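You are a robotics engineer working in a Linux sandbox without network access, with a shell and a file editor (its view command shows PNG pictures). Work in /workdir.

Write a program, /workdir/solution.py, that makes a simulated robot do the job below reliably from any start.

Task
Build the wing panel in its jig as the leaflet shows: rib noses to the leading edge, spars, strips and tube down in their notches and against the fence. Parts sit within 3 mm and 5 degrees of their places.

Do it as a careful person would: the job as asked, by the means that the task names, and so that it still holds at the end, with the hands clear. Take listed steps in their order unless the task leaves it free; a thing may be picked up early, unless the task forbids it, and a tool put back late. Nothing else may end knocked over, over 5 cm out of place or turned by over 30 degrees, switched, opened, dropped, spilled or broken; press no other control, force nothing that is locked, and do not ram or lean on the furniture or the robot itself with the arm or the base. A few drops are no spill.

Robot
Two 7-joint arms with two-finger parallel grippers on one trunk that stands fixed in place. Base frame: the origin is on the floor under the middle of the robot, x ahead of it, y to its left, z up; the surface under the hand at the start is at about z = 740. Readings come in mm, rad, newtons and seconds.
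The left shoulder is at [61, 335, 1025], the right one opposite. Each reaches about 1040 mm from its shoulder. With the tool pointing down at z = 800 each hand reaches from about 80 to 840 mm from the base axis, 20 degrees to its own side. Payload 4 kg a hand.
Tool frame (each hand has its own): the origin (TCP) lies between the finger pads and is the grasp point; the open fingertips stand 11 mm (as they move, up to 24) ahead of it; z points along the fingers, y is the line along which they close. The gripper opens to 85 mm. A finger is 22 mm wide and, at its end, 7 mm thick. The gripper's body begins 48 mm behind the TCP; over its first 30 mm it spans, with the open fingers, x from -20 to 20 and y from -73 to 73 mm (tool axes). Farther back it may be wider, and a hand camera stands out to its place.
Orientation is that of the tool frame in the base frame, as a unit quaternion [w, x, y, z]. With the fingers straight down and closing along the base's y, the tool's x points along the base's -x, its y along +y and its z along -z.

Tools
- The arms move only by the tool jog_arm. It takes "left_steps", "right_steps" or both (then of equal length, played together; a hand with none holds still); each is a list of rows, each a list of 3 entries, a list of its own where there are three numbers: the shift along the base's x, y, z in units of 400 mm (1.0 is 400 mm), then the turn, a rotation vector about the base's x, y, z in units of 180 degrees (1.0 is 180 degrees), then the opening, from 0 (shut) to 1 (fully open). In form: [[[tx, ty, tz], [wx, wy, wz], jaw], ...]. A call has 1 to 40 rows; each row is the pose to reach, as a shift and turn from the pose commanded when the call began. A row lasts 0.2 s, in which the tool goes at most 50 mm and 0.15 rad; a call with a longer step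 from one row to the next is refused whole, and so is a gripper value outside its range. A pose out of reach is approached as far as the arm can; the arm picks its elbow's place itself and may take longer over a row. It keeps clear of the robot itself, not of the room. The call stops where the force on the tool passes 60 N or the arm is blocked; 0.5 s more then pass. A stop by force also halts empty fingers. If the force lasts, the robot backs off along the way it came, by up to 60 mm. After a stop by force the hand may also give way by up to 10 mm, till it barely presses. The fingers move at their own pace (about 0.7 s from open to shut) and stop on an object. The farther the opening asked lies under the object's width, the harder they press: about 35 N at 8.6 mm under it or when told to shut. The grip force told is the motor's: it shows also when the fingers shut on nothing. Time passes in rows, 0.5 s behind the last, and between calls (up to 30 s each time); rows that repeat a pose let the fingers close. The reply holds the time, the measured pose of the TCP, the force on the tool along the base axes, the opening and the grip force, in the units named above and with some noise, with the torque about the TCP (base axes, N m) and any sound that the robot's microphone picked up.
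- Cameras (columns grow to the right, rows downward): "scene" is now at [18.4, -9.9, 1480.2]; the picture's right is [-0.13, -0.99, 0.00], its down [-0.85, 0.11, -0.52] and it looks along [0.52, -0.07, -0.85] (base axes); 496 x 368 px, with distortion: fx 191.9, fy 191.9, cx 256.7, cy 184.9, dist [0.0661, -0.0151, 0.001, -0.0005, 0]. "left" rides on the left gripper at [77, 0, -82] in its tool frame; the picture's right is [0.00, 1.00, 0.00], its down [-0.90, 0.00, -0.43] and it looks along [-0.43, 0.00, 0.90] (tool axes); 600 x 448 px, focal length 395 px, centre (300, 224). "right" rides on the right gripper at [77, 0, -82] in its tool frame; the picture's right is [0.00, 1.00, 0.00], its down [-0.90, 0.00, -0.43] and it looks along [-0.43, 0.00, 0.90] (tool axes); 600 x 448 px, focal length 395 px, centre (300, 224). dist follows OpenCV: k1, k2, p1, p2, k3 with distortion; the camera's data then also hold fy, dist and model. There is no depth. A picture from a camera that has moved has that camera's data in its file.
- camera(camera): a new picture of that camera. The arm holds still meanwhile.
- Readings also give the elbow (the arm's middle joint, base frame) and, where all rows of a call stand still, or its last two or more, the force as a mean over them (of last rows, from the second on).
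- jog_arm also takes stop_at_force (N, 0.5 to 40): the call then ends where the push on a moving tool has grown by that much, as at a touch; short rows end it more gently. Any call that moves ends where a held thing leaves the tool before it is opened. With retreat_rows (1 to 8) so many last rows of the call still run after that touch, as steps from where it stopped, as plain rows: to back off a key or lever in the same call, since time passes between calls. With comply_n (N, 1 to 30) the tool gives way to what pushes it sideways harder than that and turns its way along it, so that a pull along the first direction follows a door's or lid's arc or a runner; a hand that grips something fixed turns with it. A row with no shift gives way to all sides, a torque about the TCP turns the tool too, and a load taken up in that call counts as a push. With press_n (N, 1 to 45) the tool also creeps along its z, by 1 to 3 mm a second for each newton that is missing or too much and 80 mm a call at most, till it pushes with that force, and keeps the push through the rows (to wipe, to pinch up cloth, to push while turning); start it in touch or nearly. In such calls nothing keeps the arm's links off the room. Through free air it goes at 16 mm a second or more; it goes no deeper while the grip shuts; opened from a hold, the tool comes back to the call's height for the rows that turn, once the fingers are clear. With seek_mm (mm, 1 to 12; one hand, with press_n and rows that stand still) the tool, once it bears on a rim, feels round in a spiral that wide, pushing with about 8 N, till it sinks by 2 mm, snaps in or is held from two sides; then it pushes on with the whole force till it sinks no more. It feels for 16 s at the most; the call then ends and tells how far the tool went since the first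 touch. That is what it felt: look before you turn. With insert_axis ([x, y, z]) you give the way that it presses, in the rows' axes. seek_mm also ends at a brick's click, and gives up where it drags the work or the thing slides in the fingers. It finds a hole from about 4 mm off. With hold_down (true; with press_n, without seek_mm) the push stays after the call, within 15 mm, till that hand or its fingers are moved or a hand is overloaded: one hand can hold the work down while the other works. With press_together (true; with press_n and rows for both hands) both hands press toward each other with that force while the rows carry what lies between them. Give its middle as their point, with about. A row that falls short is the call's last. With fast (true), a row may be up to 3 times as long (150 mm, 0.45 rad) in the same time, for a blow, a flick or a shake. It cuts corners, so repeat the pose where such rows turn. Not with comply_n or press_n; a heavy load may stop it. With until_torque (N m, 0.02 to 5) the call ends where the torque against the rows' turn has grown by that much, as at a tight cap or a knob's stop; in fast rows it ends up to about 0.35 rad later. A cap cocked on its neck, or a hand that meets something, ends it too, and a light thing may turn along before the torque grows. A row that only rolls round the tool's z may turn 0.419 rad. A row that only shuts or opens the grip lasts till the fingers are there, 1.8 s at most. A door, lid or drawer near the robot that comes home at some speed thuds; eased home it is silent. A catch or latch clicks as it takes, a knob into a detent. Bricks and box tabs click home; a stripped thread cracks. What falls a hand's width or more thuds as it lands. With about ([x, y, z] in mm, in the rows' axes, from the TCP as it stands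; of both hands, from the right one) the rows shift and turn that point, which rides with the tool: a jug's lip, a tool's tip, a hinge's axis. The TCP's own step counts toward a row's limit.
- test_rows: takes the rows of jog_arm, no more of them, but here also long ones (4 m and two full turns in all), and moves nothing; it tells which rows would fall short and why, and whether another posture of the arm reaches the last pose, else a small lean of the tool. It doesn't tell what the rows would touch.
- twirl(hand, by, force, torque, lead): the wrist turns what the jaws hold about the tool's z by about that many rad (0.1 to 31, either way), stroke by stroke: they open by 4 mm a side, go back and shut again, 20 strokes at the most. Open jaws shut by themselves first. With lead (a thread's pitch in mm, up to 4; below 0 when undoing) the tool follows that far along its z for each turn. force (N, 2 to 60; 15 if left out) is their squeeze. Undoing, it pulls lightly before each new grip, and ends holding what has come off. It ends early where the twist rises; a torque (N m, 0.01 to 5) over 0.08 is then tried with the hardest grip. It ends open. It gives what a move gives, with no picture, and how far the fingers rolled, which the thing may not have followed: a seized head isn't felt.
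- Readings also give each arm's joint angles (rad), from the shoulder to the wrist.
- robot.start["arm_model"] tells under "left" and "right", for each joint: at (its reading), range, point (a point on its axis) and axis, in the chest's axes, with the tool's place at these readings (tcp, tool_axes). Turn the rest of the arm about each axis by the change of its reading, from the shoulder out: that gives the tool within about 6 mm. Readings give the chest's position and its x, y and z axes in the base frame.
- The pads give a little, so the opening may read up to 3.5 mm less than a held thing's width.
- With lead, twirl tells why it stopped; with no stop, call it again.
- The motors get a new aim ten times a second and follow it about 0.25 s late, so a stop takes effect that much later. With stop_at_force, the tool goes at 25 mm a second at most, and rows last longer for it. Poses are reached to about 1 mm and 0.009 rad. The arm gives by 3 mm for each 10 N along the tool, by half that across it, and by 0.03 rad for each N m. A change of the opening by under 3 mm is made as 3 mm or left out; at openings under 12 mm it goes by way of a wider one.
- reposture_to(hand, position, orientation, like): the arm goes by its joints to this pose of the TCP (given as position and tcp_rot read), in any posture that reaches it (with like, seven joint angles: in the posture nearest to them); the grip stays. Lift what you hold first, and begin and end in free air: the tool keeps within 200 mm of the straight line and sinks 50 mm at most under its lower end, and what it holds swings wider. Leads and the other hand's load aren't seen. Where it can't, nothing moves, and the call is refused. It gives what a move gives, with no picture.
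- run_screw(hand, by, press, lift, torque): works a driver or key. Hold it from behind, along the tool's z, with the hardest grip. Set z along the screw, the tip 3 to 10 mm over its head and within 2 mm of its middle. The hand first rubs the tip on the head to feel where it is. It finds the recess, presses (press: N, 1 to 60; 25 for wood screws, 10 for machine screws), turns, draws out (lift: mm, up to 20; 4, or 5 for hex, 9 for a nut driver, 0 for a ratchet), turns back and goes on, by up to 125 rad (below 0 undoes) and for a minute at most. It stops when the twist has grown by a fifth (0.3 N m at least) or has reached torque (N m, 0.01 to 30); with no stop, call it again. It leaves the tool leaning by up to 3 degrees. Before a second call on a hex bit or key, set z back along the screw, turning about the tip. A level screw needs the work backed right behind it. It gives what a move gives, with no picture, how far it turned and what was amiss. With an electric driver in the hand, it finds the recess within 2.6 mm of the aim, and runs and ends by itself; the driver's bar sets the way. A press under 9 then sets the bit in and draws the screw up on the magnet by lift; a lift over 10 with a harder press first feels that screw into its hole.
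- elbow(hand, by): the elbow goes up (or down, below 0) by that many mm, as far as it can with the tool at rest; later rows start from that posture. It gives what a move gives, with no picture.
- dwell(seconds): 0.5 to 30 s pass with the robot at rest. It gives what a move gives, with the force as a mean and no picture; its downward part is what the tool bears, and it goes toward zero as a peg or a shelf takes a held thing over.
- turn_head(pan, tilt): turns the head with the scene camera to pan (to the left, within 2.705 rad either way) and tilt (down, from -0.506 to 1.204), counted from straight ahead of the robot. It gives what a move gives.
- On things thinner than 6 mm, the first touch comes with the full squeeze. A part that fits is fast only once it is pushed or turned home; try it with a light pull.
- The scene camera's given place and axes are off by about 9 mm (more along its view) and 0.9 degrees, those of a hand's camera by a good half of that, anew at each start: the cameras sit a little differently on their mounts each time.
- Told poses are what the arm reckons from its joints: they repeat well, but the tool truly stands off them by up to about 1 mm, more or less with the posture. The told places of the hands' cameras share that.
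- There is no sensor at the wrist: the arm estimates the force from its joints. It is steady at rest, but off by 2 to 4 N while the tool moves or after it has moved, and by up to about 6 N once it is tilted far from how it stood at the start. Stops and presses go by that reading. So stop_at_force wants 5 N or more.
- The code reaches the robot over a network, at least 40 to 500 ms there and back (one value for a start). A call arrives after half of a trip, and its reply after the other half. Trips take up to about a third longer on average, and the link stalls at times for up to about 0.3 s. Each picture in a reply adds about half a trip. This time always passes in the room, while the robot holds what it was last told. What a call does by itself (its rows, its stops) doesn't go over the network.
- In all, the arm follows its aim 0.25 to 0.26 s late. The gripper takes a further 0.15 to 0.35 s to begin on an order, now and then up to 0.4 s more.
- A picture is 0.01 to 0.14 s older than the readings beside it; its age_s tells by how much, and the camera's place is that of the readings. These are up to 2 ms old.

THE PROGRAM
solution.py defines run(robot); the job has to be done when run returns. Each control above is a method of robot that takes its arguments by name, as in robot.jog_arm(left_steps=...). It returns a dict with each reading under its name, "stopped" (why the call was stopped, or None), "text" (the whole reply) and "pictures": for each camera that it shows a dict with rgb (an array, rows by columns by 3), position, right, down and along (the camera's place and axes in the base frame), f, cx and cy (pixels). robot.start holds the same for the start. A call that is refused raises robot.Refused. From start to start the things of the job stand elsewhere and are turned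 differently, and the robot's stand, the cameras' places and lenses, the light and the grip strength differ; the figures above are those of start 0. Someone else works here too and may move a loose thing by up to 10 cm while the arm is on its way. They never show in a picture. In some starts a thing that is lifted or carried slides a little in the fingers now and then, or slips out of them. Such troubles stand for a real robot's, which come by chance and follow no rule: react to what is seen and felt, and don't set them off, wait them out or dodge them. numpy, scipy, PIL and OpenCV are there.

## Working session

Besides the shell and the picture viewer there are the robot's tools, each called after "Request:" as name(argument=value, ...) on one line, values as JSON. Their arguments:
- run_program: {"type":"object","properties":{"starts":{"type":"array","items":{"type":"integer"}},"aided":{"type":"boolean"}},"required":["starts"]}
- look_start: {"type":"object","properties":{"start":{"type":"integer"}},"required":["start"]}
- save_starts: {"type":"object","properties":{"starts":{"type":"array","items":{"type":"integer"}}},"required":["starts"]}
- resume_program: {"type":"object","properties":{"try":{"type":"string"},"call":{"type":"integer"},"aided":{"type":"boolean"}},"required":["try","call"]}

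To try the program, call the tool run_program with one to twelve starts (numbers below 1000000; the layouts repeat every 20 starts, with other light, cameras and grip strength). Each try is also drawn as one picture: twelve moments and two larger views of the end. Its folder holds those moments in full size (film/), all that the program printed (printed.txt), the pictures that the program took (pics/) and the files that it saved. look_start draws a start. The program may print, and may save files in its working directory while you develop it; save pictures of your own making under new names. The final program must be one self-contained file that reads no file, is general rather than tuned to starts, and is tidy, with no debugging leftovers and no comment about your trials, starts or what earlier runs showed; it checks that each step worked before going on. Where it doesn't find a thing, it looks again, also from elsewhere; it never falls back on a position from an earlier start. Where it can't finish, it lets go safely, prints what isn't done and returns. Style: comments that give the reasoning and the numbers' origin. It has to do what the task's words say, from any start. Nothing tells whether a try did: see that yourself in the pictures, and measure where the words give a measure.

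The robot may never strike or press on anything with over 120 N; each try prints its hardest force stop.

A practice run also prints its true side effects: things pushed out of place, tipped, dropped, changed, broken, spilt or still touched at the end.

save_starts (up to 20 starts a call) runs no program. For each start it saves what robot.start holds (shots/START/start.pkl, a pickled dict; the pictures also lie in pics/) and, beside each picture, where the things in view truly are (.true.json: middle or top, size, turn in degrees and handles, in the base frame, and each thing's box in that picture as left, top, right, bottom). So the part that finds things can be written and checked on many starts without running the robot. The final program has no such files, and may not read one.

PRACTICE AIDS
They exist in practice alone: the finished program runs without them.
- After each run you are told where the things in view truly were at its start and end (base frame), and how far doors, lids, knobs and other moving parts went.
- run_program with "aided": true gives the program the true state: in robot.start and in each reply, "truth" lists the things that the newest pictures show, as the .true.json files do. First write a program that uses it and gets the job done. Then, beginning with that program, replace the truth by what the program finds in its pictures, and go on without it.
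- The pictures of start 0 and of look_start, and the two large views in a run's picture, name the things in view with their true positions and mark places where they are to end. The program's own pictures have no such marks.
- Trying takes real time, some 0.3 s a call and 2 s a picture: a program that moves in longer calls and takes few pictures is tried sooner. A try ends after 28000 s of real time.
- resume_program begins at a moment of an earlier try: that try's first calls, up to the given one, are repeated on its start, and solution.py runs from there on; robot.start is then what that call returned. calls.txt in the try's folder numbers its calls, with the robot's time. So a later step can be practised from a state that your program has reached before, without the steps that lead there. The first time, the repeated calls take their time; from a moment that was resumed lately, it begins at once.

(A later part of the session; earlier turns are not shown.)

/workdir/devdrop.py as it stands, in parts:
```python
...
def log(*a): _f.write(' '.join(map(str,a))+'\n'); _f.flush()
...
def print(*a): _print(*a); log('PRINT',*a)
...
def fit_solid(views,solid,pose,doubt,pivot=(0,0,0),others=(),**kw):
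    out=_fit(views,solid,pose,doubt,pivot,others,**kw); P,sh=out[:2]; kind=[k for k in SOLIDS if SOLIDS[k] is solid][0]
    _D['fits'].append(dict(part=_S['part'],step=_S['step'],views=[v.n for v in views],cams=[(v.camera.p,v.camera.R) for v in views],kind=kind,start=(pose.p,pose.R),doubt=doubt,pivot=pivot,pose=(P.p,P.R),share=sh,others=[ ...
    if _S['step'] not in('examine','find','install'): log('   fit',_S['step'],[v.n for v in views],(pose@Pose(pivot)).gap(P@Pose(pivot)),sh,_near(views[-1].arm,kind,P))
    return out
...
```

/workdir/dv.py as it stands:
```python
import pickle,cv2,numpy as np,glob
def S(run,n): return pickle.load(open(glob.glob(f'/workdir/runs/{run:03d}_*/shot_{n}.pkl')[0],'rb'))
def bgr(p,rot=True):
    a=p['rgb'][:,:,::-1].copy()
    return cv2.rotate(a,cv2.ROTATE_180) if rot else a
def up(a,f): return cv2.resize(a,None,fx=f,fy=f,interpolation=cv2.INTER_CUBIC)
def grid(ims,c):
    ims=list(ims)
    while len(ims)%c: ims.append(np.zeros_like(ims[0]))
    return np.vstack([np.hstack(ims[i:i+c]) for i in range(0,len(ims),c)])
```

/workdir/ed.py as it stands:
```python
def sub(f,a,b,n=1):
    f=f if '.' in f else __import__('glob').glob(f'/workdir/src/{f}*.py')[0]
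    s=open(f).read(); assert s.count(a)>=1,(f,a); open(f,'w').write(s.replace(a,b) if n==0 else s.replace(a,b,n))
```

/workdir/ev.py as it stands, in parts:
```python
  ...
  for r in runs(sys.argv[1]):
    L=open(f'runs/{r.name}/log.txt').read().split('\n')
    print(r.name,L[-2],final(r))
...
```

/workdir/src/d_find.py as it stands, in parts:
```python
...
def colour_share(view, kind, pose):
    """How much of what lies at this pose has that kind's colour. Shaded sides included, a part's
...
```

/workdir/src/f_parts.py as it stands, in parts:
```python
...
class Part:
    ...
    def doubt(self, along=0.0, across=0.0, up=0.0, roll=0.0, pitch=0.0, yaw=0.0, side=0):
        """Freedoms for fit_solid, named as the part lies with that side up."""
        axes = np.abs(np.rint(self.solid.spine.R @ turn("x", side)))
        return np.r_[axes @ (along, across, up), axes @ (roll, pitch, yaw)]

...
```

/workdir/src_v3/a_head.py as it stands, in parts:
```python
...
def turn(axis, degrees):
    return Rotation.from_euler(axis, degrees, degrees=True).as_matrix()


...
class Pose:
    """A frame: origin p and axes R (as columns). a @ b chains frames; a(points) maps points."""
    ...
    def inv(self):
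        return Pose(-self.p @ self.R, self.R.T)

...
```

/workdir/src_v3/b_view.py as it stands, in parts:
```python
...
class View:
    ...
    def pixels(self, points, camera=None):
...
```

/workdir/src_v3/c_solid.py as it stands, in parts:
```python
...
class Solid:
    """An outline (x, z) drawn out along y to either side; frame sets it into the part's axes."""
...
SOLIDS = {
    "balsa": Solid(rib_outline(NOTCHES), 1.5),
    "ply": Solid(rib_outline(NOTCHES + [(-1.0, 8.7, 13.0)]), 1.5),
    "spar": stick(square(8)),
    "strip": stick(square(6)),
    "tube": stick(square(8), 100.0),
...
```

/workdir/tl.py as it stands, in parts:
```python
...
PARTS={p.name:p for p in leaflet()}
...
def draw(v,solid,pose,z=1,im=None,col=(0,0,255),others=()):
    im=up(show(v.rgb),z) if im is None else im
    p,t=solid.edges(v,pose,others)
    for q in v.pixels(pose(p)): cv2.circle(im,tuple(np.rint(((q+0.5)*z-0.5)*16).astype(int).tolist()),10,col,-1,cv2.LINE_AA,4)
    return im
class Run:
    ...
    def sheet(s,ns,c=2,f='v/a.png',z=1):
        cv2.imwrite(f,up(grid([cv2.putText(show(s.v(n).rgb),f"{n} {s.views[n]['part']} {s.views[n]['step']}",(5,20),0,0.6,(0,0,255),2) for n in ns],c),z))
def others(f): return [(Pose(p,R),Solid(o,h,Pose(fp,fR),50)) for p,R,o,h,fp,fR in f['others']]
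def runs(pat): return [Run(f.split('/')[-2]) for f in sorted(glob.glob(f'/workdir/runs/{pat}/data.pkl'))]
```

```bash
cd /workdir && cat > t71.py <<'E'
import re,glob,sys
for pat in sys.argv[1:]:
  for f in sorted(glob.glob(f'runs/{pat}/log.txt')):
    t=open(f).read()
    m=re.search(r'call \d+ wing tip\n(.*?)(\n\d+s call|\Z)',t,re.S)
    if not m: continue
    out=''
    for l in m.group(1).split('\n'):
        l=re.sub(r'\s+',' ',l).replace('[ ','[')
        if l.startswith(' grip'): out=re.search(r'\[.*?\]',l).group(0)
        if l.startswith(' fit last_look'): v=re.findall(r'\[(.*?)\]',l)[1].split(); out+=f' LL {v[0]}'
        if l.startswith(' jig'): out+=' J'+l.split()[-1]
        if l.startswith(' fit measure'): v=re.findall(r'\[(.*?)\]',l); w=v[1].split(); out+=f' |{v[0]}: x{w[0]} y{w[1]} z{w[2]} p{w[4]} w{w[5]}'
        if l.startswith(' lower'): v=re.findall(r'\[(.*?)\]',l); w=v[0].split(); out+=f' || {l.split()[2]} dx{w[0]} dy{w[1]}'
        if l.startswith(' fit seated') and out: v=re.findall(r'\[(.*?)\]',l); w=v[1].split(); print(f.split('/')[1][2:].replace('_start','/'),out,f'S x{w[0]} z{w[2]} c{v[2]}'); out=''
E
python t71.py '022*' '023*' '024*' '027*'
```

```text
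2/45 [60. -8. -0.] LL 0.93 J1.0 |95: x-0.27 y0. z0.03 p1.07 w-0. |96: x-0.09 y-0.09 z0. p0. w0.87 || 0.15 dx0.51 dy-0.07 S x0.48 z0.93 c0.78 0.55
2/46 [-66. -0. 0.] LL 1.54 J1.0 |103: x0.49 y0. z2.33 p5.89 w0. |104: x3.1 y-0.87 z-0. p0. w1.35 || 1.66 dx-0.16 dy-0.67 S x-2.53 z5.98 c0.39 0.21
2/46 [-179. 0. -0.] LL 1. J1.0 |114: x0.44 y0. z1.17 p1.44 w-0. |115: x1.99 y-0.39 z-0. p-0. w1.2 || 1.94 dx1.54 dy-0.06 S x-0.48 z0.72 c0.75 0.33
2/53 [-89. -0. 0.] LL 1.09 J1.0 |95: x-0.7 y0. z0.3 p0.48 w-0. |96: x-0.24 y0.24 z0. p-0. w-0.39 || 0.94 dx0.5 dy0.19 S x-0.63 z0.35 c0.72 0.48
2/54 [108. 28. 0.] LL 1.63 J0.0 |110: x4.48 y0. z1.44 p4.38 w0. |111: x-2.6 y-0.67 z0. p0. w2.5 || 0.02 dx0.16 dy-0.44 S x-0.04 z0.5 c0.8 0.44
2/55 [100. -0. 0.] LL 0.56 J1.0 |134: x0.09 y0. z0.56 p0.93 w-0. |135: x0.31 y0.06 z0. p0. w0.66 || -0.39 dx-0.02 dy0.19 S x-0.64 z0.46 c0.86 0.49
2/56 [114. -0. 0.] LL 0.85 J1.0 |103: x-0.51 y0. z0.66 p0.42 w-0. |104: x1.76 y-0.22 z0. p0. w0.54 || 3.08 dx0.76 dy-0.31 S x0.13 z0.46 c0.76 0.34
2/57 [114. 0. 1.] LL 1.48 J1.0 |119: x-1.41 y0. z1.19 p0.42 w0. |120: x2.55 y-0.16 z0. p0. w0.43 || 3.66 dx-0.83 dy-0.02 S x0.3 z0.01 c0.87 0.44
2/58 [-59. -0. 0.] LL 1.32 J1.0 |117: x0.21 y0. z1.1 p0.84 w-0. |118: x2.6 y-0.95 z0. p-0. w0.51 || 2.66 dx1.03 dy0.24 S x0.15 z0.16 c0.85 0.38
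2/59 [-94. -0. 0.] LL 1.48 J1.0 |102: x-0.94 y0. z-0.8 p0.81 w-0. |103: x1.63 y0.18 z0. p0. w0.6 || 2.57 dx1.28 dy0.12 S x0.2 z0.42 c0.74 0.32
2/60 [-69. -0. 0.] LL 2.45 J1.0 |95: x-1.58 y0. z0.29 p0.73 w0. |96: x1.65 y0.07 z0. p0. w0.54 || 0.79 dx1.48 dy0.08 S x-0.76 z0.72 c0.69 0.48
3/64 [-88. -0. 0.] LL 1.29 J1.0 |212: x-2.2 y0. z1.45 p0.28 w0. |213: x0.39 y-0.37 z0. p-0. w-0.4 || 0.05 dx0.04 dy-0.32 S x0.36 z0.34 c0.83 0.56
3/65 [59. -2. 0.] LL 1.93 J1.0 |117: x-0.2 y0. z0.85 p0.74 w-0. |118: x1.97 y-0.15 z0. p0. w0.44 || 2.31 dx0.84 dy-0. S x0.99 z-1.51 c0.86 0.73
4/72 [-91. -0. 0.] LL 1.05 J1.0 |187: x-0.07 y-0. z1.26 p0.97 w0. |188: x2.04 y-0.61 z-0. p0. w0.96 || 2.17 dx1.43 dy-0.13 S x-0.11 z0.76 c0.82 0.34
4/73 [-89. -0. 0.] LL 1.05 J1.0 |220: x-1.13 y0. z1.19 p1.26 w-0. |221: x0.05 y-0.73 z0. p-0. w0.76 || 0.1 dx0.32 dy-0.59 S x-0.28 z0.8 c0.75 0.41
4/77 [134. -0. 0.] LL 1.38 J1.0 |176: x0.04 y-0. z1.02 p1.09 w0. |177: x1.92 y-0.19 z0. p-0. w1.05 || 1.91 dx1.38 dy0.31 S x-0.36 z0.53 c0.75 0.46
7/130 [-117. -2. 0.] LL -0.22 J1.0 |105: x0.45 y-0. z0.75 p1.23 w0. |106: x-0.13 y-0.43 z0. p-0. w0.92 || 0.0 dx0.16 dy0.26 S x-0.84 z0.71 c0.73 0.34
7/131 [121. -0. 0.] LL 1.03 J1.0 |104: x-0.69 y0. z1.06 p0.58 w-0. |105: x2.43 y-0.13 z0. p-0. w0.66 || 2.14 dx1.31 dy0.35 S x-0.25 z0.52 c0.84 0.51
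7/132 [-91. -0. 0.] LL 1.27 J1.0 |104: x3.95 y0. z0.75 p3.42 w0. |105: x-0.6 y-0.52 z-0. p0. w2.26 || 1.16 dx0.76 dy-0.05 S x-0.28 z0.19 c0.82 0.38
7/133 [-89. -0. 0.] LL 0.21 J1.0 |108: x-0.54 y0. z0.6 p1.02 w-0. |109: x0.86 y-0.57 z-0. p-0. w0.88 || -0.2 dx0.07 dy0.2 S x-0.05 z0.55 c0.84 0.35
7/134 [108. 28. -0.] LL 3.45 J0.0 |105: x-0.33 y0. z0.88 p1.48 w-0. |106: x3.86 y-0.51 z0. p-0. w1.39 || 3.2 dx-0.21 dy0.24 S x0.56 z-2.73 c0.21 0.35
7/134 [177. -10. -0.] LL 0.74 LL 1.81 J1.0 |181: x-0.12 y0. z1.09 p0.74 w-0. |182: x2.64 y-0.81 z-0. p-0. w0.57 || 3.2 dx-0.24 dy0.04 S x0.18 z0.02 c0.85 0.46
7/135 [100. -0. 0.] LL 1.18 J1.0 |120: x-0.45 y0. z0.38 p0.59 w-0. |121: x1.57 y-0.05 z-0. p-0. w0.67 || 1.45 dx0.76 dy-0.19 S x-0.9 z0.51 c0.83 0.33
7/136 [114. -0. 0.] LL 1.18 J1.0 |104: x-0.74 y0. z1.12 p0.53 w0. |105: x2.22 y-0.91 z0. p0. w0.46 || 3.79 dx-0.13 dy0.11 S x0.15 z1.3 c0.31 0.41
7/136 [118. 0. 1.] LL 2.2 J1.0 |161: x-1.72 y-0. z0.18 p0.83 w0. |162: x1.34 y-0.29 z0. p-0. w0.76 || 0.1 dx0.59 dy-0.24 S x-0.8 z0.17 c0.82 0.61
7/137 [125. -0. 0.] LL 1.25 J1.0 |104: x-0.95 y0. z-0.56 p0.45 w-0. |105: x0.83 y0.02 z-0. p0. w0.37 || 0.02 dx0.51 dy0.18 S x0.04 z0.23 c0.78 0.49
7/138 [-96. -0. -1.] LL -0.93 J1.0 |126: x1.81 y0. z2.23 p1.36 w0. |127: x1.91 y-0.41 z0. p0. w1.3 || 0.54 dx0.38 dy-0.2 S x-0.19 z0.09 c0.87 0.54
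7/139 [-100. -0. 0.] LL 0.87 J1.0 |125: x-1.1 y-0. z0.54 p0.34 w-0. |126: x1.85 y-0.29 z-0. p-0. w0.21 || 0.81 dx0.74 dy0.26 S x-1.15 z0.19 c0.83 0.52
7/141 [101. 12. 0.] LL 0.8 J0.0 |128: x0.58 y0. z1.39 p1.37 w0. |129: x2.94 y-0.82 z0. p-0. w1.22 || 3.95 dx-0.02 dy-0.59 S x-3.68 z5.02 c0.39 0.42
7/141 [180. -0. 1.] LL 1.47 J1.0 |139: x-1.12 y0. z1.01 p0.98 w-0. |140: x2.1 y-0.12 z0. p-0. w0.88 || 2.26 dx1.33 dy0.01 S x-0.04 z0.45 c0.82 0.51
7/142 [-109. -0. 0.] LL 1.1 J1.0 |127: x-0.46 y0. z1.33 p0.83 w-0. |128: x0.36 y-1.09 z0. p0. w0.71 || -1.03 dx-0.24 dy-0.17 S x-0.29 z0.38 c0.83 0.48
```

```bash
cd /workdir && cat > t72.py <<'E'
from tl import *
import sys
ims=[]
for name,ns in (('027_start136',(104,105)),('022_start54',(110,111))):
    r=Run(name)
    for f in r.fits:
        if f['step']=='measure' and f['views'][0] in ns:
            v=r.v(f['views'][0]); v.camera=Pose(*f['cams'][0]); S=SOLIDS['tip']
            z=3
            im=draw(v,S,Pose(*f['start']),z,col=(255,0,0),others=others(f)); im=draw(v,S,Pose(*f['pose']),z,im,others=others(f))
            q=v.pixels(Pose(*f['pose'])(S.corners)); c=(np.clip(q,0,(600,448)).min(0)+np.clip(q,0,(600,448)).max(0))/2*z
            x0=int(np.clip(c[0]-450,0,1800-900)); y0=int(np.clip(c[1]-400,0,1344-800))
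            ims.append(im[y0:y0+800,x0:x0+900])
cv2.imwrite('v/a.png',grid(ims,2))
E
python t72.py
```

```text
(no output)
```

View /workdir/v/a.png

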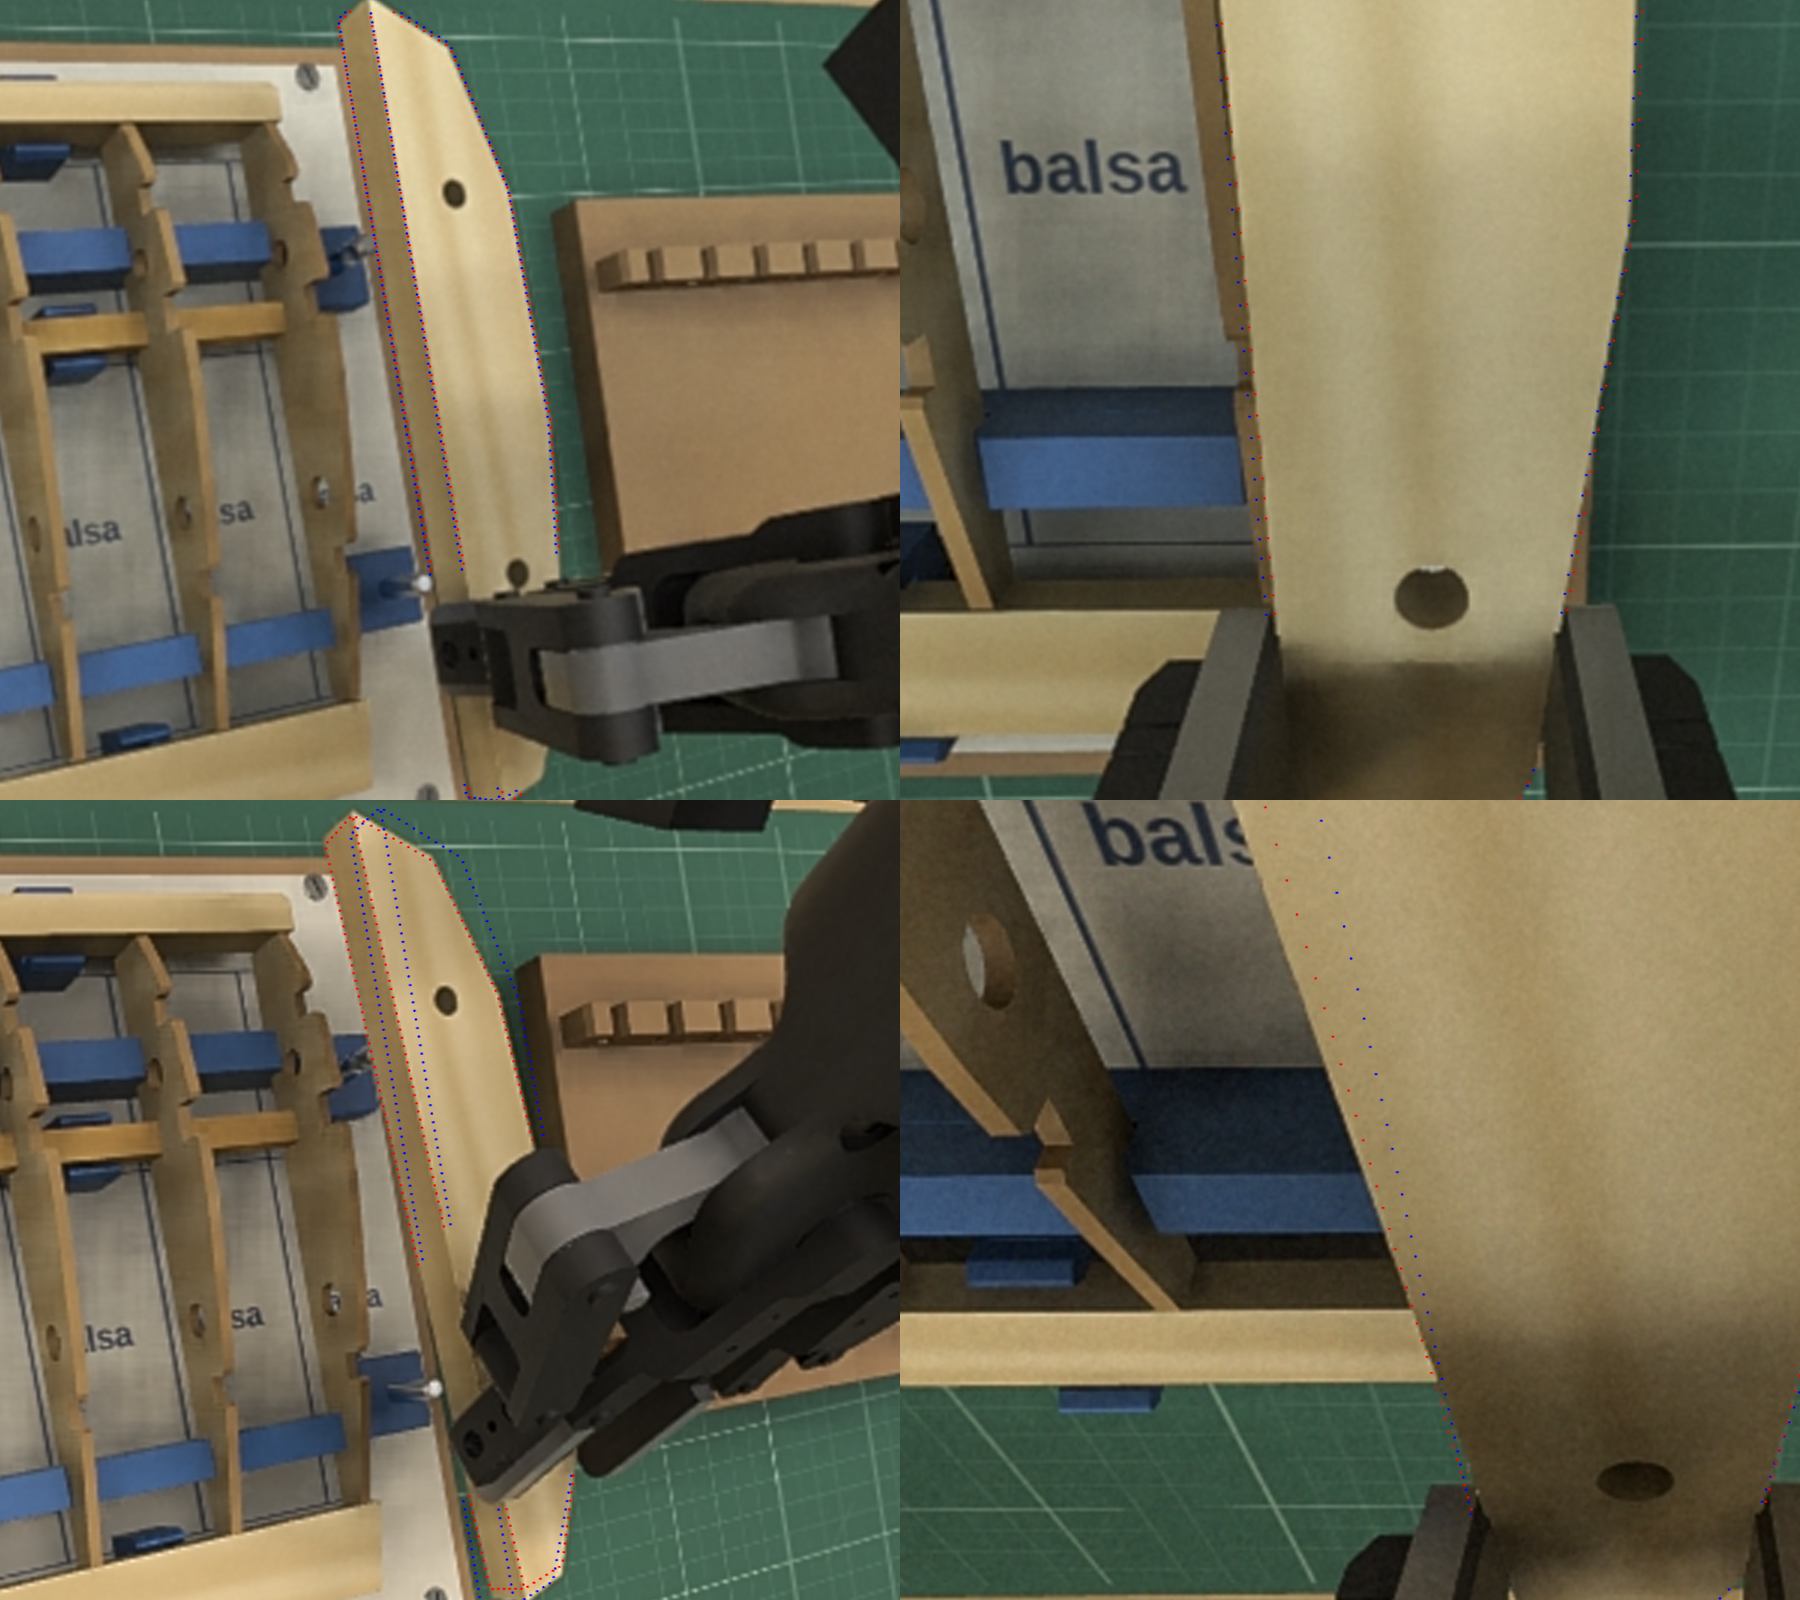

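```bash
cd /workdir && cat > t73.py <<'E'
from tl import *
S=SOLIDS['tip']
def circle(v,P,c0,r=3.6,z=12):
    c=np.array([*c0,r]); a=np.linspace(0,2*np.pi,32,endpoint=False); rad=np.c_[np.cos(a),np.sin(a),0*a]; tan=np.c_[-np.sin(a),np.cos(a),0*a]
    def sc(c):
        o=P(np.r_[c[:2],z]+rad*(c[2]+0.7)); i=P(np.r_[c[:2],z]+rad*(c[2]-0.7))
        g=cv2.GaussianBlur(v.rgb.astype(np.float32).sum(2),(0,0),0.6)
        f=lambda p: cv2.remap(g,*[q[None].astype(np.float32) for q in v.pixels(p).T],cv2.INTER_CUBIC)[0]
        return -np.mean(f(o)-f(i))
    best=min((sc(c+(dx,dy,0)),dx,dy) for dx in np.arange(-4,4.1,1) for dy in (-2,-1,0,1,2))
    from scipy.optimize import minimize
    c=c+(best[1],best[2],0)
    m=minimize(sc,c,method='Nelder-Mead',options=dict(initial_simplex=c+np.r_[np.zeros((1,3)),0.4*np.eye(3)],xatol=0.02,fatol=0.05))
    return np.r_[m.x,-m.fun]
R=[]
for r in runs('027*'):
    for f in r.fits:
        if f['kind']=='tip' and f['step']=='examine' and f['share'].sum()>1.1:
            v=r.v(f['views'][0]); P=Pose(*f['pose'])
            a,b=circle(v,P,(42,0)),circle(v,P,(-49,0)); print(r.name,a,b,(a[0]-b[0]).round(2)); R.append(np.r_[a,b])
print(np.median(R,0))
E
python t73.py
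```

```text
027_start130 [ 42.36   0.03   3.38 337.93] [-47.64  -0.02   3.42 371.04] 90.0
027_start131 [ 42.07  -0.1    3.21 350.86] [-48.    -0.08   3.2  341.02] 90.07
027_start132 [ 42.01  -0.37   3.36 329.05] [-47.99  -0.41   3.32 319.92] 90.01
027_start133 [ 41.91  -0.14   3.12 296.92] [-48.13  -0.12   3.14 289.47] 90.04
027_start134 [ 41.94  -0.11   3.14 335.23] [-47.92  -0.11   3.18 318.  ] 89.87
027_start135 [ 42.03  -0.11   3.25 363.93] [-48.15  -0.18   3.24 366.13] 90.18
027_start136 [ 41.92  -0.1    3.27 348.56] [-48.1   -0.06   3.33 321.42] 90.02
027_start137 [ 42.29   0.03   3.35 347.52] [-47.61   0.     3.4  338.64] 89.9
027_start138 [ 42.25  -0.35   3.15 264.09] [-47.79  -0.44   3.19 277.01] 90.05
027_start139 [ 41.98  -0.33   3.22 364.67] [-47.93  -0.38   3.28 351.72] 89.92
027_start139 [ 41.96  -0.21   3.24 368.22] [-48.01  -0.37   3.26 347.95] 89.97
027_start141 [ 42.08  -0.12   3.37 244.09] [-48.11  -0.09   3.32 244.65] 90.19
027_start142 [ 42.18  -0.29   3.3  374.42] [-47.85  -0.33   3.27 400.84] 90.03
[ 42.03  -0.12   3.25 347.52 -47.99  -0.12   3.27 338.64]
```

```bash
cd /workdir && cp -r src src_v4 && python - <<'E'
from ed import sub
sub('c_','''    """An outline (x, z) drawn out along y to either side; frame sets it into the part's axes."""

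    def __init__(self, outline, half, frame=Pose(), step=2.0):''','''    """An outline (x, z) with holes (x, z, radius), drawn out along y to either side; frame sets it
    into the part's axes."""

    def __init__(self, outline, half, frame=Pose(), step=2.0, holes=()):''')
sub('c_','''        rows = np.array(rows)
        self.points''','''        for x, z, radius in holes:
            rows += [((x, side * half, z) + radius * R[:, 0], R[:, 2], side * y, side * y)
                     for side in (-1, 1) for R in (turn("y", angle) for angle in range(0, 360, 15))]
        rows = np.array(rows)
        self.points''')
sub('c_','''    "tip": Solid([(87.7, 0), (76.2, 21), (42, 31.4), (-14, 32.4), (-69, 25.5), (-97.5, 12.4), (-100.5, 0)],
                 6.0, Pose((0, 15, 6), turn("x", 90))),''','''    "tip": Solid([(87.7, 0), (76.2, 21), (42, 31.4), (-14, 32.4), (-69, 25.5), (-97.5, 12.4),
                  (-100.5, 0)], 6.0, Pose((0, 15, 6), turn("x", 90)),
                 holes=[(42, 15.1, 3.4), (-48, 15.1, 3.4)]),''')
E
sed -n 1,110p src/b_view.py
cat > t74.py <<'E'
from tl import *
import sys
S=SOLIDS['tip']; part=PARTS['wing tip']
for pat in sys.argv[1:]:
 for r in runs(pat):
    F=[f for f in r.fits if f['kind']=='tip' and f['step']=='measure']
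    low=[l for l in open(f'runs/{r.name}/log.txt').read().split('wing tip\n',1)[-1].split('\n') if l.startswith('   lower')]
    for (a,b),l in zip(zip(F[::2],F[1::2]),low):
        side=r.v(a['views'][0]); side.camera=Pose(*a['cams'][0]); own=r.v(b['views'][0])
        local=Pose(*b['start'])@Pose(*a['pose']).inv
        old=local.inv@Pose(*b['pose']); own.camera=local.inv@own.camera; piv=a['pivot']; O=others(a)
        P1,c1=fit_solid([side],S,Pose(*a['start']),a['doubt'],piv,O)
        P2,c2=fit_solid([own],S,P1,b['doubt'],piv)
        P3,c3=fit_solid([side,own],S,P2,part.doubt(2,1,3,0,2,1),piv,O)
        P4,c4=fit_solid([own],S,P3,part.doubt(1,1,0,0,0,0.5),piv)
        H=np.array([(-48,0,0),(42,0,0)]); d=lambda P:(P(H)-old(H))
        f=lambda P:'x%.1f y%.1f,%.1f z%.1f,%.1f'%(d(P)[0,0],*d(P)[:,1],*d(P)[:,2])
        print(r.name[2:].replace('_start','/'),'low',l.split()[2],'dx',l.replace('[',' ').split()[3],'| side x%.1f'%d(P1)[0,0],'| own',f(P2),c2,'| joint',f(P3),c3,'| own',f(P4)[:16])
E
python t74.py '022*' '027*'
```

```text
# ---------------------------------------------------------------------------------------------
# Pictures.
# ---------------------------------------------------------------------------------------------
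def hidden(eye, points, boxes, margin=0.0):
    """Which points are covered by one of the boxes, seen from the eye."""
    ray = eye - points
    ray = np.where(np.abs(ray) < 1e-9, 1e-9, ray)
    covered = np.zeros(len(points), bool)
    for low, high in boxes:
        a = (np.subtract(low, margin) - points) / ray
        b = (np.add(high, margin) - points) / ray
        enter, leave = np.minimum(a, b).max(1), np.maximum(a, b).min(1)
        covered |= (leave > np.maximum(enter, 0)) & (enter < 1)
    return covered


def inside(points, boxes, margin=0.0):
    """Whether any of the points lies in one of the boxes."""
    return any(((points > np.subtract(low, margin)) & (points < np.add(high, margin))).all(1).any()
               for low, high in boxes)


def fingertip(opening):
    """How far the fingertips stand ahead of the TCP: the linkage swings them forward as they
    shut."""
    return float(np.interp(opening, (0, 17, 30, 51, 70, 85), (21.0, 21.0, 20.3, 17.4, 12.8, 7.8)))


def finger_boxes(opening):
    """Pads, the links behind them and the knuckles, in the tool frame."""
    tip, inner = fingertip(opening), opening / 2
    boxes = []
    for half, thick, back in ((11, 6.5, 0), (9, 13, 8), (19, 45, 37)):
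        boxes.append(((-half, inner, -70), (half, inner + thick, tip - back)))
        boxes.append(((-half, -inner - thick, -70), (half, -inner, tip - back)))
    return boxes


def hand_boxes(opening):
    """The fingers, the gripper's body up to the wrist, and the camera."""
    return finger_boxes(opening) + [((-45, -50, -WRIST), (45, 50, -70)),
                                    ((20, -45, -125), (100, 45, -72))]


def hand_points(opening):
    """Points that fill the hand's boxes, about 10 mm apart."""
    grids = [np.meshgrid(*[np.linspace(a, b, int((b - a) / 12) + 2) for a, b in zip(*box)])
             for box in hand_boxes(opening)]
    return np.concatenate([np.stack(grid, -1).reshape(-1, 3) for grid in grids])


class View:
    """A picture with its camera's place in the given frame; for a hand camera also the tool's."""

    def __init__(self, picture, frame=Pose(), tool=None, opening=85.0, mount=np.zeros(6),
                 gains=None):
        self.rgb = np.asarray(picture["rgb"], np.float32)
        # Square roots even out the grain between dark and bright places.
        self.tone = np.sqrt(self.rgb / self.rgb.mean((0, 1)) + 0.05)
        u, _, v = np.linalg.svd(np.array([picture[k] for k in ("right", "down", "along")]).T)
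        self.told = frame.inv @ Pose(picture["position"], u @ v)
        self.camera = self.told.nudged(mount)
        self.f = picture["f"]
        # Pixel centres lie half a pixel in from the picture's corner.
        self.centre = np.array([picture["cx"], picture["cy"]]) - 0.5
        self.dist = picture.get("dist")
        self.tool, self.opening, self.gains = tool, opening, gains

    def pixels(self, points, camera=None):
        camera = camera or self.camera
        q = (points - camera.p) @ camera.R
        xy = q[..., :2] / np.maximum(q[..., 2:], 1.0)
        if self.dist is not None:
            r2 = np.minimum((xy ** 2).sum(-1, keepdims=True), 3.0)
            xy = xy * (1 + self.dist[0] * r2 + self.dist[1] * r2 ** 2)
        return self.f * xy + self.centre

    def rays(self, uv):
        """The directions in which a hand camera sees these pixels."""
        return np.insert((uv - self.centre) / self.f, 2, 1.0, axis=-1) @ self.camera.R.T

    def sees(self, points, margin=1.0, border=4):
        """Which points lie in the picture and not behind the fingers."""
        uv = self.pixels(points)
        size = np.array(self.rgb.shape[1::-1])
        seen = ((uv > border) & (uv < size - 1 - border)).all(-1)
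        if self.tool is not None:
            to_tool = self.tool.inv
            seen &= ~hidden(to_tool(self.camera.p), to_tool(points), finger_boxes(self.opening),
                            margin)
        return seen

    def sample(self, uv, image=None):
        image = self.rgb if image is None else image
        at = [uv[..., 1], uv[..., 0]]
        if image.ndim == 2:
            return map_coordinates(image, at, order=1, mode="nearest")
        return np.stack([map_coordinates(image[..., k], at, order=1, mode="nearest")
                         for k in range(image.shape[2])], -1)

    def plan(self, frame, half, cell):
        """The picture laid onto the frame's xy plane (rows along y, columns along x), and a mask
        of what it covers."""
        xs, ys = (np.arange(-int(h / cell), int(h / cell) + 1) * cell for h in half)
        points = frame(np.stack([*np.meshgrid(xs, ys), np.zeros((len(ys), len(xs)))], -1))
        uv = self.pixels(points).astype(np.float32)
        blur = 0.4 * cell * self.f / np.linalg.norm(frame.p - self.camera.p)
        source = cv2.GaussianBlur(self.rgb, (0, 0), blur) if blur > 0.6 else self.rgb
        image = cv2.remap(source, uv[..., 0], uv[..., 1], cv2.INTER_LINEAR,
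2/45 low 0.15 dx 0.51 | side x-0.0 | own x-0.2 y0.0,-0.0 z-0.0,0.0 [0.81 0.25] | joint x-1.1 y0.0,-0.1 z-0.1,1.6 [0.7  0.71] | own x-1.0 y0.1,-0.1 
2/46 low 1.66 dx -0.16 | side x-3.7 | own x-3.1 y-0.0,-0.1 z0.3,0.3 [0.48 0.35] | joint x-3.4 y0.0,-0.3 z-0.4,1.7 [0.65 0.46] | own x-3.3 y0.1,-0.3 
2/46 low 1.94 dx 1.54 | side x-2.1 | own x-2.8 y-0.1,-0.0 z0.0,0.1 [0.46 0.57] | joint x-3.1 y0.1,-0.4 z-0.9,1.7 [0.54 0.81] | own x-3.0 y0.3,0.2 z
2/53 low 0.94 dx 0.5 | side x0.3 | own x0.0 y-0.0,-0.1 z0.0,0.0 [0.67 0.42] | joint x0.3 y-0.1,0.1 z-0.2,-0.4 [0.71 0.64] | own x0.1 y-0.0,0.1 z
2/54 low 0.02 dx 0.16 | side x1.8 | own x0.2 y-0.2,0.1 z-0.1,-0.0 [0.35 0.39] | joint x0.2 y-0.1,0.5 z-0.6,5.0 [0.61 0.81] | own x0.0 y-0.6,0.7 z
2/55 low -0.39 dx -0.02 | side x-0.2 | own x-0.6 y0.1,-0.1 z0.0,0.0 [0.73 0.38] | joint x-0.5 y0.1,0.1 z0.1,1.5 [0.76 0.76] | own x-0.6 y0.1,0.1 z
2/56 low 3.08 dx 0.76 | side x-1.8 | own x-1.8 y-0.0,-0.0 z-0.0,0.0 [0.36 0.61] | joint x-1.9 y-0.2,-0.7 z-0.5,0.2 [0.68 0.82] | own x-1.8 y0.2,-0.3 
2/57 low 3.66 dx -0.83 | side x-2.6 | own x-1.8 y0.5,-0.3 z0.0,0.0 [0.36 0.55] | joint x-2.1 y0.0,-0.2 z-0.3,0.6 [0.58 0.6 ] | own x-2.1 y0.1,-0.2 
2/58 low 2.66 dx 1.03 | side x-2.8 | own x-2.0 y0.6,-0.0 z-0.0,0.1 [0.44 0.23] | joint x-2.8 y0.2,-0.0 z-1.0,0.0 [0.71 0.81] | own x-2.8 y0.2,0.0 z
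2/59 low 2.57 dx 1.28 | side x-1.6 | own x-1.7 y0.5,-0.0 z0.0,0.0 [0.51 0.36] | joint x-1.8 y-0.0,-0.3 z0.1,1.1 [0.63 0.78] | own x-1.8 y0.0,-0.3 
2/60 low 0.79 dx 1.48 | side x-1.7 | own x-1.7 y0.5,-0.0 z0.0,0.0 [0.49 0.35] | joint x-1.9 y-0.0,-0.2 z0.0,0.9 [0.66 0.76] | own x-1.8 y-0.0,-0.3
7/130 low 0.0 dx 0.16 | side x0.1 | own x-0.8 y0.1,-0.3 z0.0,0.0 [0.55 0.49] | joint x-0.3 y0.1,-0.5 z-0.4,0.9 [0.6  0.67] | own x-0.3 y0.2,-0.4 
7/131 low 2.14 dx 1.31 | side x-2.6 | own x-2.0 y-0.2,-0.7 z-0.0,0.0 [0.48 0.55] | joint x-2.2 y-0.2,-0.8 z-0.4,0.4 [0.64 0.62] | own x-2.1 y-0.1,-0.7
7/132 low 1.16 dx 0.76 | side x-1.1 | own x-2.9 y0.1,-0.3 z0.0,0.3 [0.41 0.43] | joint x-2.6 y-0.0,0.2 z-0.4,4.7 [0.67 0.73] | own x-2.5 y-0.0,0.3 
7/133 low -0.2 dx 0.07 | side x-0.9 | own x-1.1 y0.1,-0.3 z0.0,0.0 [0.52 0.45] | joint x-1.0 y0.2,-0.6 z-0.2,0.5 [0.74 0.61] | own x-0.8 y0.1,-0.3 
7/134 low 3.2 dx -0.21 | side x-4.0 | own x-3.7 y-0.1,-0.1 z0.1,0.1 [0.43 0.46] | joint x-4.9 y-0.2,-0.5 z-0.5,1.8 [0.59 0.6 ] | own x-4.3 y0.3,0.2 z
7/134 low 3.2 dx -0.24 | side x-2.7 | own x-2.4 y-0.0,-0.1 z0.0,0.0 [0.45 0.43] | joint x-2.8 y0.1,-0.1 z-0.8,0.2 [0.71 0.72] | own x-2.7 y0.2,-0.1 
7/135 low 1.45 dx 0.76 | side x-1.7 | own x-1.9 y0.0,-0.0 z0.0,0.0 [0.59 0.55] | joint x-1.8 y-0.0,-0.2 z-0.1,1.0 [0.67 0.71] | own x-1.6 y0.3,0.0 z
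7/136 low 3.79 dx -0.13 | side x-2.4 | own x-2.1 y0.0,-0.0 z-0.0,0.1 [0.46 0.4 ] | joint x-2.5 y0.2,-0.0 z-0.9,-0.0 [0.68 0.73] | own x-2.5 y0.2,-0.0 
7/136 low 0.1 dx 0.59 | side x-1.4 | own x-1.4 y0.4,-0.3 z0.0,0.0 [0.58 0.4 ] | joint x-1.8 y0.1,-0.3 z-0.4,1.0 [0.64 0.71] | own x-1.8 y0.1,-0.3 
7/137 low 0.02 dx 0.51 | side x-1.0 | own x-1.3 y0.0,-0.0 z-0.0,0.0 [0.62 0.73] | joint x-1.2 y0.0,-0.2 z-0.0,0.6 [0.74 0.71] | own x-1.2 y0.0,-0.2 
7/138 low 0.54 dx 0.38 | side x-1.8 | own x-2.1 y-0.1,-0.0 z0.1,0.1 [0.62 0.34] | joint x-2.0 y-0.0,-0.3 z-0.3,2.0 [0.7  0.79] | own x-2.0 y0.0,-0.3 
7/139 low 0.81 dx 0.74 | side x-1.7 | own x-1.2 y0.3,-0.3 z0.0,-0.0 [0.48 0.51] | joint x-1.7 y-0.1,-0.5 z-0.6,-0.5 [0.72 0.74] | own x-1.8 y-0.1,-0.5
7/141 low 3.95 dx -0.02 | side x-3.0 | own x-2.9 y-0.0,-0.0 z0.1,0.1 [0.55 0.64] | joint x-3.3 y0.1,-0.3 z-0.7,1.3 [0.69 0.82] | own x-3.3 y0.2,0.1 z
7/141 low 2.26 dx 1.33 | side x-2.1 | own x-1.2 y0.3,-0.2 z0.0,0.0 [0.53 0.3 ] | joint x-2.3 y-0.0,-0.3 z-0.3,1.3 [0.61 0.8 ] | own x-2.2 y0.2,0.2 z
7/142 low -1.03 dx -0.24 | side x-0.5 | own x-1.7 y0.3,-0.9 z0.0,0.0 [0.6  0.41] | joint x-0.6 y0.3,-0.4 z-0.9,-0.1 [0.76 0.61] | own x-0.7 y0.3,-0.5 
```

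```bash
cd /workdir && cat src/d_find.py; awk '/s call/{p=($0~/rib [123]/)} p' runs/027_start141/log.txt | grep -v "fit\|STOP\|jig" | cut -c1-190
```

```text
# ---------------------------------------------------------------------------------------------
# Finding parts by colour and shape.
# ---------------------------------------------------------------------------------------------
# Colours as log(red/green), log(blue/green) and log(green), each with its spread, in a light in
# which the cutting mat looks like MAT. Brass mirrors the lamps: it runs from gold to white.
MAT = np.array([0.325, 0.5, 0.447])
PALE = [((0.08, -0.21, 0.0), (0.05, 0.06, 0.22))]
COLOURS = {
    "balsa": [((0.165, -0.31, -0.5), (0.05, 0.06, 0.35))],
    "ply": [((0.31, -0.2, -1.27), (0.07, 0.15, 0.35)), ((0.42, -0.39, -1.15), (0.05, 0.07, 0.3))],
    "spar": [((0.19, -0.47, -0.17), (0.06, 0.08, 0.28))],
    "strip": [((0.0, 0.04, -0.97), (0.07, 0.09, 0.47))],
    "tube": [((0.27, -1.1, -0.7), (0.06, 0.15, 0.35)), ((0.2, -0.87, -0.3), (0.08, 0.15, 0.5)),
             ((0.08, -0.62, 0.1), (0.06, 0.12, 0.2)), ((-0.02, -0.2, 0.15), (0.06, 0.25, 0.2))],
    "leading": PALE, "trailing": PALE, "tip": PALE,
}


def white_balance(rgb, earlier):
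    """The gains that make the mat, the only green thing about, look like MAT; the earlier ones
    if the picture shows too little of it."""
    rgb = rgb[::4, ::4].reshape(-1, 3)
    green = (rgb[:, 1] > 1.25 * rgb[:, 0]) & (rgb[:, 1] > 0.95 * rgb[:, 2]) & (rgb[:, 1] > 40)
    return MAT / np.percentile(rgb[green], 60, axis=0) if green.mean() > 0.05 else earlier


def likeness(view, rgb, kind, fallen=False):
    """How well colours from a view suit a kind of part, from 0 to 1. One that has fallen may
    catch the light in other ways: a balsa rib that lies flat looks pale."""
    tones = np.moveaxis(np.log(rgb * view.gains + 0.03), -1, 0)
    best, slack = 0.0, 1.5 if fallen else 1.0
    for middle, spread in COLOURS[kind] + (PALE if fallen and kind == "balsa" else []):
        red, green, blue = tones
        # A channel that is burnt out may truly be as much brighter as the colour needs.
        green = np.where(rgb[..., 1] > 243, np.maximum(green, blue - middle[1]), green)
        red = np.where(rgb[..., 0] > 243, np.maximum(red, green + middle[0]), red)
        off = (np.stack([red - green, blue - green, green], -1) - middle) / spread / slack
        best = np.maximum(best, np.exp(-0.5 * (off ** 2).sum(-1)))
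    return np.minimum(1.5 * best, 1).astype(np.float32)


def colour_share(view, kind, pose):
    """How much of what lies at this pose has that kind's colour. Shaded sides included, a part's
    own colour scores over 0.3 and any other under 0.15."""
    mask = np.zeros(view.rgb.shape[:2], np.uint8)
    outline = cv2.convexHull(np.rint(view.pixels(pose(SOLIDS[kind].corners))).astype(np.int32))
    colours = view.rgb[cv2.fillConvexPoly(mask, outline, 1) & view.clear() > 0]
    return likeness(view, colours, kind).mean() if len(colours) else 0.0


def wrong_wood(view, kind, pose):
    """Whether the rib at this pose is of the other sort; in shape they differ by one notch only."""
    other = {"ply": "balsa", "balsa": "ply"}.get(kind, kind)
    return colour_share(view, other, pose) > colour_share(view, kind, pose)


def footprint(solid, cell):
    """The solid seen from above: its face, a band along its sides and a cap beyond its ends."""
    low, high = solid.box
    half = (np.maximum(-low, high)[:2] + 16) / cell
    xs, ys = (np.arange(-int(h), int(h) + 1) * cell for h in half)
    hull = cv2.convexHull(solid.corners[:, :2].astype(np.float32))
    depth = np.array([[cv2.pointPolygonTest(hull, (x, y), True) for x in xs] for y in ys])
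    along = np.meshgrid(xs, ys)[solid.long]
    beyond = (along < low[solid.long]) | (along > high[solid.long])
    face = np.clip(depth / cell + 0.5, 0, 1)
    # Seen aslant, a tall part's side face widens it, so the band starts farther out.
    gap = 2 + 0.2 * high[2]
    sides = ~beyond & (depth < -gap) & (depth > -gap - 5)
    across = np.abs(np.meshgrid(xs, ys)[1 - solid.long] - (low + high)[1 - solid.long] / 2)
    ends = beyond & (depth < -2.5) & (depth > -12) & (across < max(cell, min(high - low) / 2))
    return [(m / m.sum()).astype(np.float32) for m in (face, sides, ends)]


def spot(view, kind, middle, half, angles, count=3, cell=2.0):
    """Rough poses of parts of a kind beside the board, as (score, pose), best first. Their origin
    lies within half of the point middle, and level with it; angles are the turns to try."""
    solid = SOLIDS[kind]
    face, sides, ends = footprint(solid, cell)
    turns = np.radians(angles)
    size = np.array(face.shape[::-1]) * cell / 2
    margin = np.max(np.abs(np.outer(np.cos(turns), size))
                    + np.abs(np.outer(np.sin(turns), size[::-1])), 0)
    height = solid.box[1][2] * (0.6 if solid.box[1][2] > 20 else 0.9)
    image, mask = view.plan(Pose(middle).shifted((0, 0, height)), half + margin, cell)
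    offsets = np.stack(np.meshgrid(*[(np.arange(n) - n // 2) * cell for n in mask.shape[::-1]],
                                   [0.0]), -1)[:, :, 0]
    points = offsets + middle
    mask &= ~((points[..., :2] > BOARD_BOX[0]) & (points[..., :2] < BOARD_BOX[1])).all(-1)
    like = likeness(view, image, kind)
    # Bare mat under the face counts against it; places out of view count for nothing. Only its
    # two free ends tell the tube from a stretch of a longer stick.
    around = -0.6 * sides - (1.0 if kind == "tube" else 0.3) * ends
    score, angle = match([like - 0.25, like], mask, [face, around], angles, cell)
    score[(np.abs(offsets[..., :2]) > half).any(-1)] = -1
    found = []
    for _ in range(count):
        best = np.unravel_index(score.argmax(), score.shape)
        pose = level(*points[best], angle[best])
        found.append((float(score[best]), pose))
        score[(np.abs(pose.inv(points)[..., :2]) < np.maximum(size - 10, 8)).all(-1)] = -1
    return found
193s call 84 rib 1
   spot 20 ply [(0.34, -132, -366, -1), (0.33, -130, -296, -1), (0.27, -128, -276, -1)]
   examine 21 1.14 [1.14, 0.78, 0.57, 0.59, 0.36, 0.69] [ 6.37 -9.84  0.    0.    0.   -0.79] T[-0.6 23.3 -0.5] y-0 t0
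   grip right side 0 [178.  -0.   0.] [13.  0. 26.]
    clasp 96 2.9 [-0.1  0.1  0.1] [-0.1, 0.2, -0.1]
   TROUBLE 110 measure the rib that it holds is of the other wood
   TROUBLE 110 insert the rib that it holds is of the other wood
PRINT rib 1: the rib that it holds is of the other wood
   spot 25 ply [(0.32, -128, -400, -1), (0.31, -122, -332, -1), (0.28, -130, -296, -1)]
   examine 26 0.47 [0.43, 0.59, 0.53, 0.47, 0.56, 0.58] [ -5.71  -0.25   0.     0.     0.   174.33] T[-10.1 -34.9  -0.5] y-175 t0
   examine 27 1.54 [1.54, 0.8, 0.81, 0.73, 0.55, 0.68] [-1.22 -0.35  0.    0.    0.   -0.77] T[-0.5  0.7 -0.5] y-0 t0
   FIND 127 [-123, -332, 3, -2, 0, 0] T[-0.5  0.7 -0.5] y-0 t0
   grip right side 0 [178.  -0.   0.] [13.  0. 26.]
    clasp 133 2.9 [0.1 0.1 0.1] [1.0, -2.0, 0.7]
   lower 146 -0.13 [ 0.64  0.24 15.83 -0.23  0.11  0.01] [-0.9, -2.1, -0.3] 2.9 T[-1.1 -0.1 -1.1] y-0 t0
323s call 153 rib 2
   spot 32 ply [(0.34, -120, -298, -1), (0.33, -132, -366, -1), (0.29, -130, -276, -1)]
   examine 33 0.5 [0.44, 0.65, 0.63, 0.42, 0.52, 0.65] [ -2.55   5.69  -1.21 -12.    -0.26  -2.44] T[-0.8 26.   6.5] y1 t0
   examine 34 0.63 [0.45, 0.62, 0.59, 0.63, 0.49, 0.55] [-23.5  -11.85   0.     0.     0.   179.13] T[-30.7  22.2  -0.5] y180 t0
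   examine 35 1.13 [1.13, 0.75, 0.48, 0.54, 0.47, 0.56] [  8.72 -10.59   0.     0.     0.    -0.49] T[-0.8 24.1 -0.5] y-1 t0
   FIND 165 [-121, -287, 3, -1, 0, 0] T[-0.8 24.1 -0.5] y-1 t0
   grip right side 0 [179.  -0.   0.] [13.  0. 23.]
    clasp 171 2.9 [-0.3 -0.2 -0. ] [-0.6, -1.2, 2.0]
   TROUBLE 180 measure the rib that it holds is of the other wood
   TROUBLE 180 insert the rib that it holds is of the other wood
PRINT rib 2: the rib that it holds is of the other wood
   spot 39 ply [(0.39, -130, -400, -3), (0.28, -124, -262, -1), (0.11, -120, -298, -1)]
   examine 40 1.49 [1.49, 0.78, 0.81, 0.71, 0.5, 0.72] [ 4.7  -1.06  0.    0.    0.    1.28] T[-0.4  0.7 -0.5] y-0 t0
   FIND 194 [-125, -401, 3, -2, 0, 0] T[-0.4  0.7 -0.5] y-0 t0
   grip right side 0 [178.  -0.   0.] [13.  0. 23.]
    clasp 200 2.9 [ 0.3 -0.2 -0.1] [0.7, -2.0, 2.9]
   lower 212 0.84 [-0.29  0.26  0.84  0.11  0.14 -0.02] [0.5, -1.0, 5.1] 2.9 T[-1.2  0.1 -2.9] y0 t0
450s call 219 rib 3
   spot 45 ply [(0.23, -120, -262, -1), (0.15, -130, -298, -1), (0.14, -132, -366, -1)]
   examine 46 1.51 [1.51, 0.76, 0.74, 0.69, 0.48, 0.65] [-1.14 -1.65  0.    0.    0.   -0.72] T[-0.5  1.  -0.5] y-0 t0
   grip right side 0 [178.  -0.   0.] [13.  0. 23.]
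    clasp 231 2.9 [-0.3  0.3  0.3] [0.1, 0.5, -0.3]
   lower 241 0.35 [ 0.41 -0.14  0.35 -0.   -0.26  0.19] [1.3, -1.6, 2.7] 2.9 T[-0.8  0.5 -1.9] y-0 t0
```

```bash
cd /workdir && cat > t75.py <<'E'
from tl import *
r=Run('027_start141'); r.sheet([20,21,35,27],2)
for f in r.fits:
    if f['step']=='examine' and f['views'][0] in (21,35,27,40,46) and f['share'].sum()>1:
        v=r.v(f['views'][0]); P=Pose(*f['pose']); print(f['views'],f['share'],colour_share(v,'ply',P),colour_share(v,'balsa',P),v.gains*230)
E
python t75.py
```

```text
[21] [0.8  0.34] 0.38502046 0.15936549 [1.92 1.64 1.71]
[27] [0.78 0.76] 0.4309188 0.0047968947 [1.7  1.49 1.53]
[35] [0.8  0.34] 0.29032367 0.25647163 [1.78 1.55 1.61]
[40] [0.74 0.74] 0.3858377 0.005544275 [2.02 1.77 1.8 ]
[46] [0.74 0.77] 0.39464805 0.004092332 [1.92 1.67 1.71]
```

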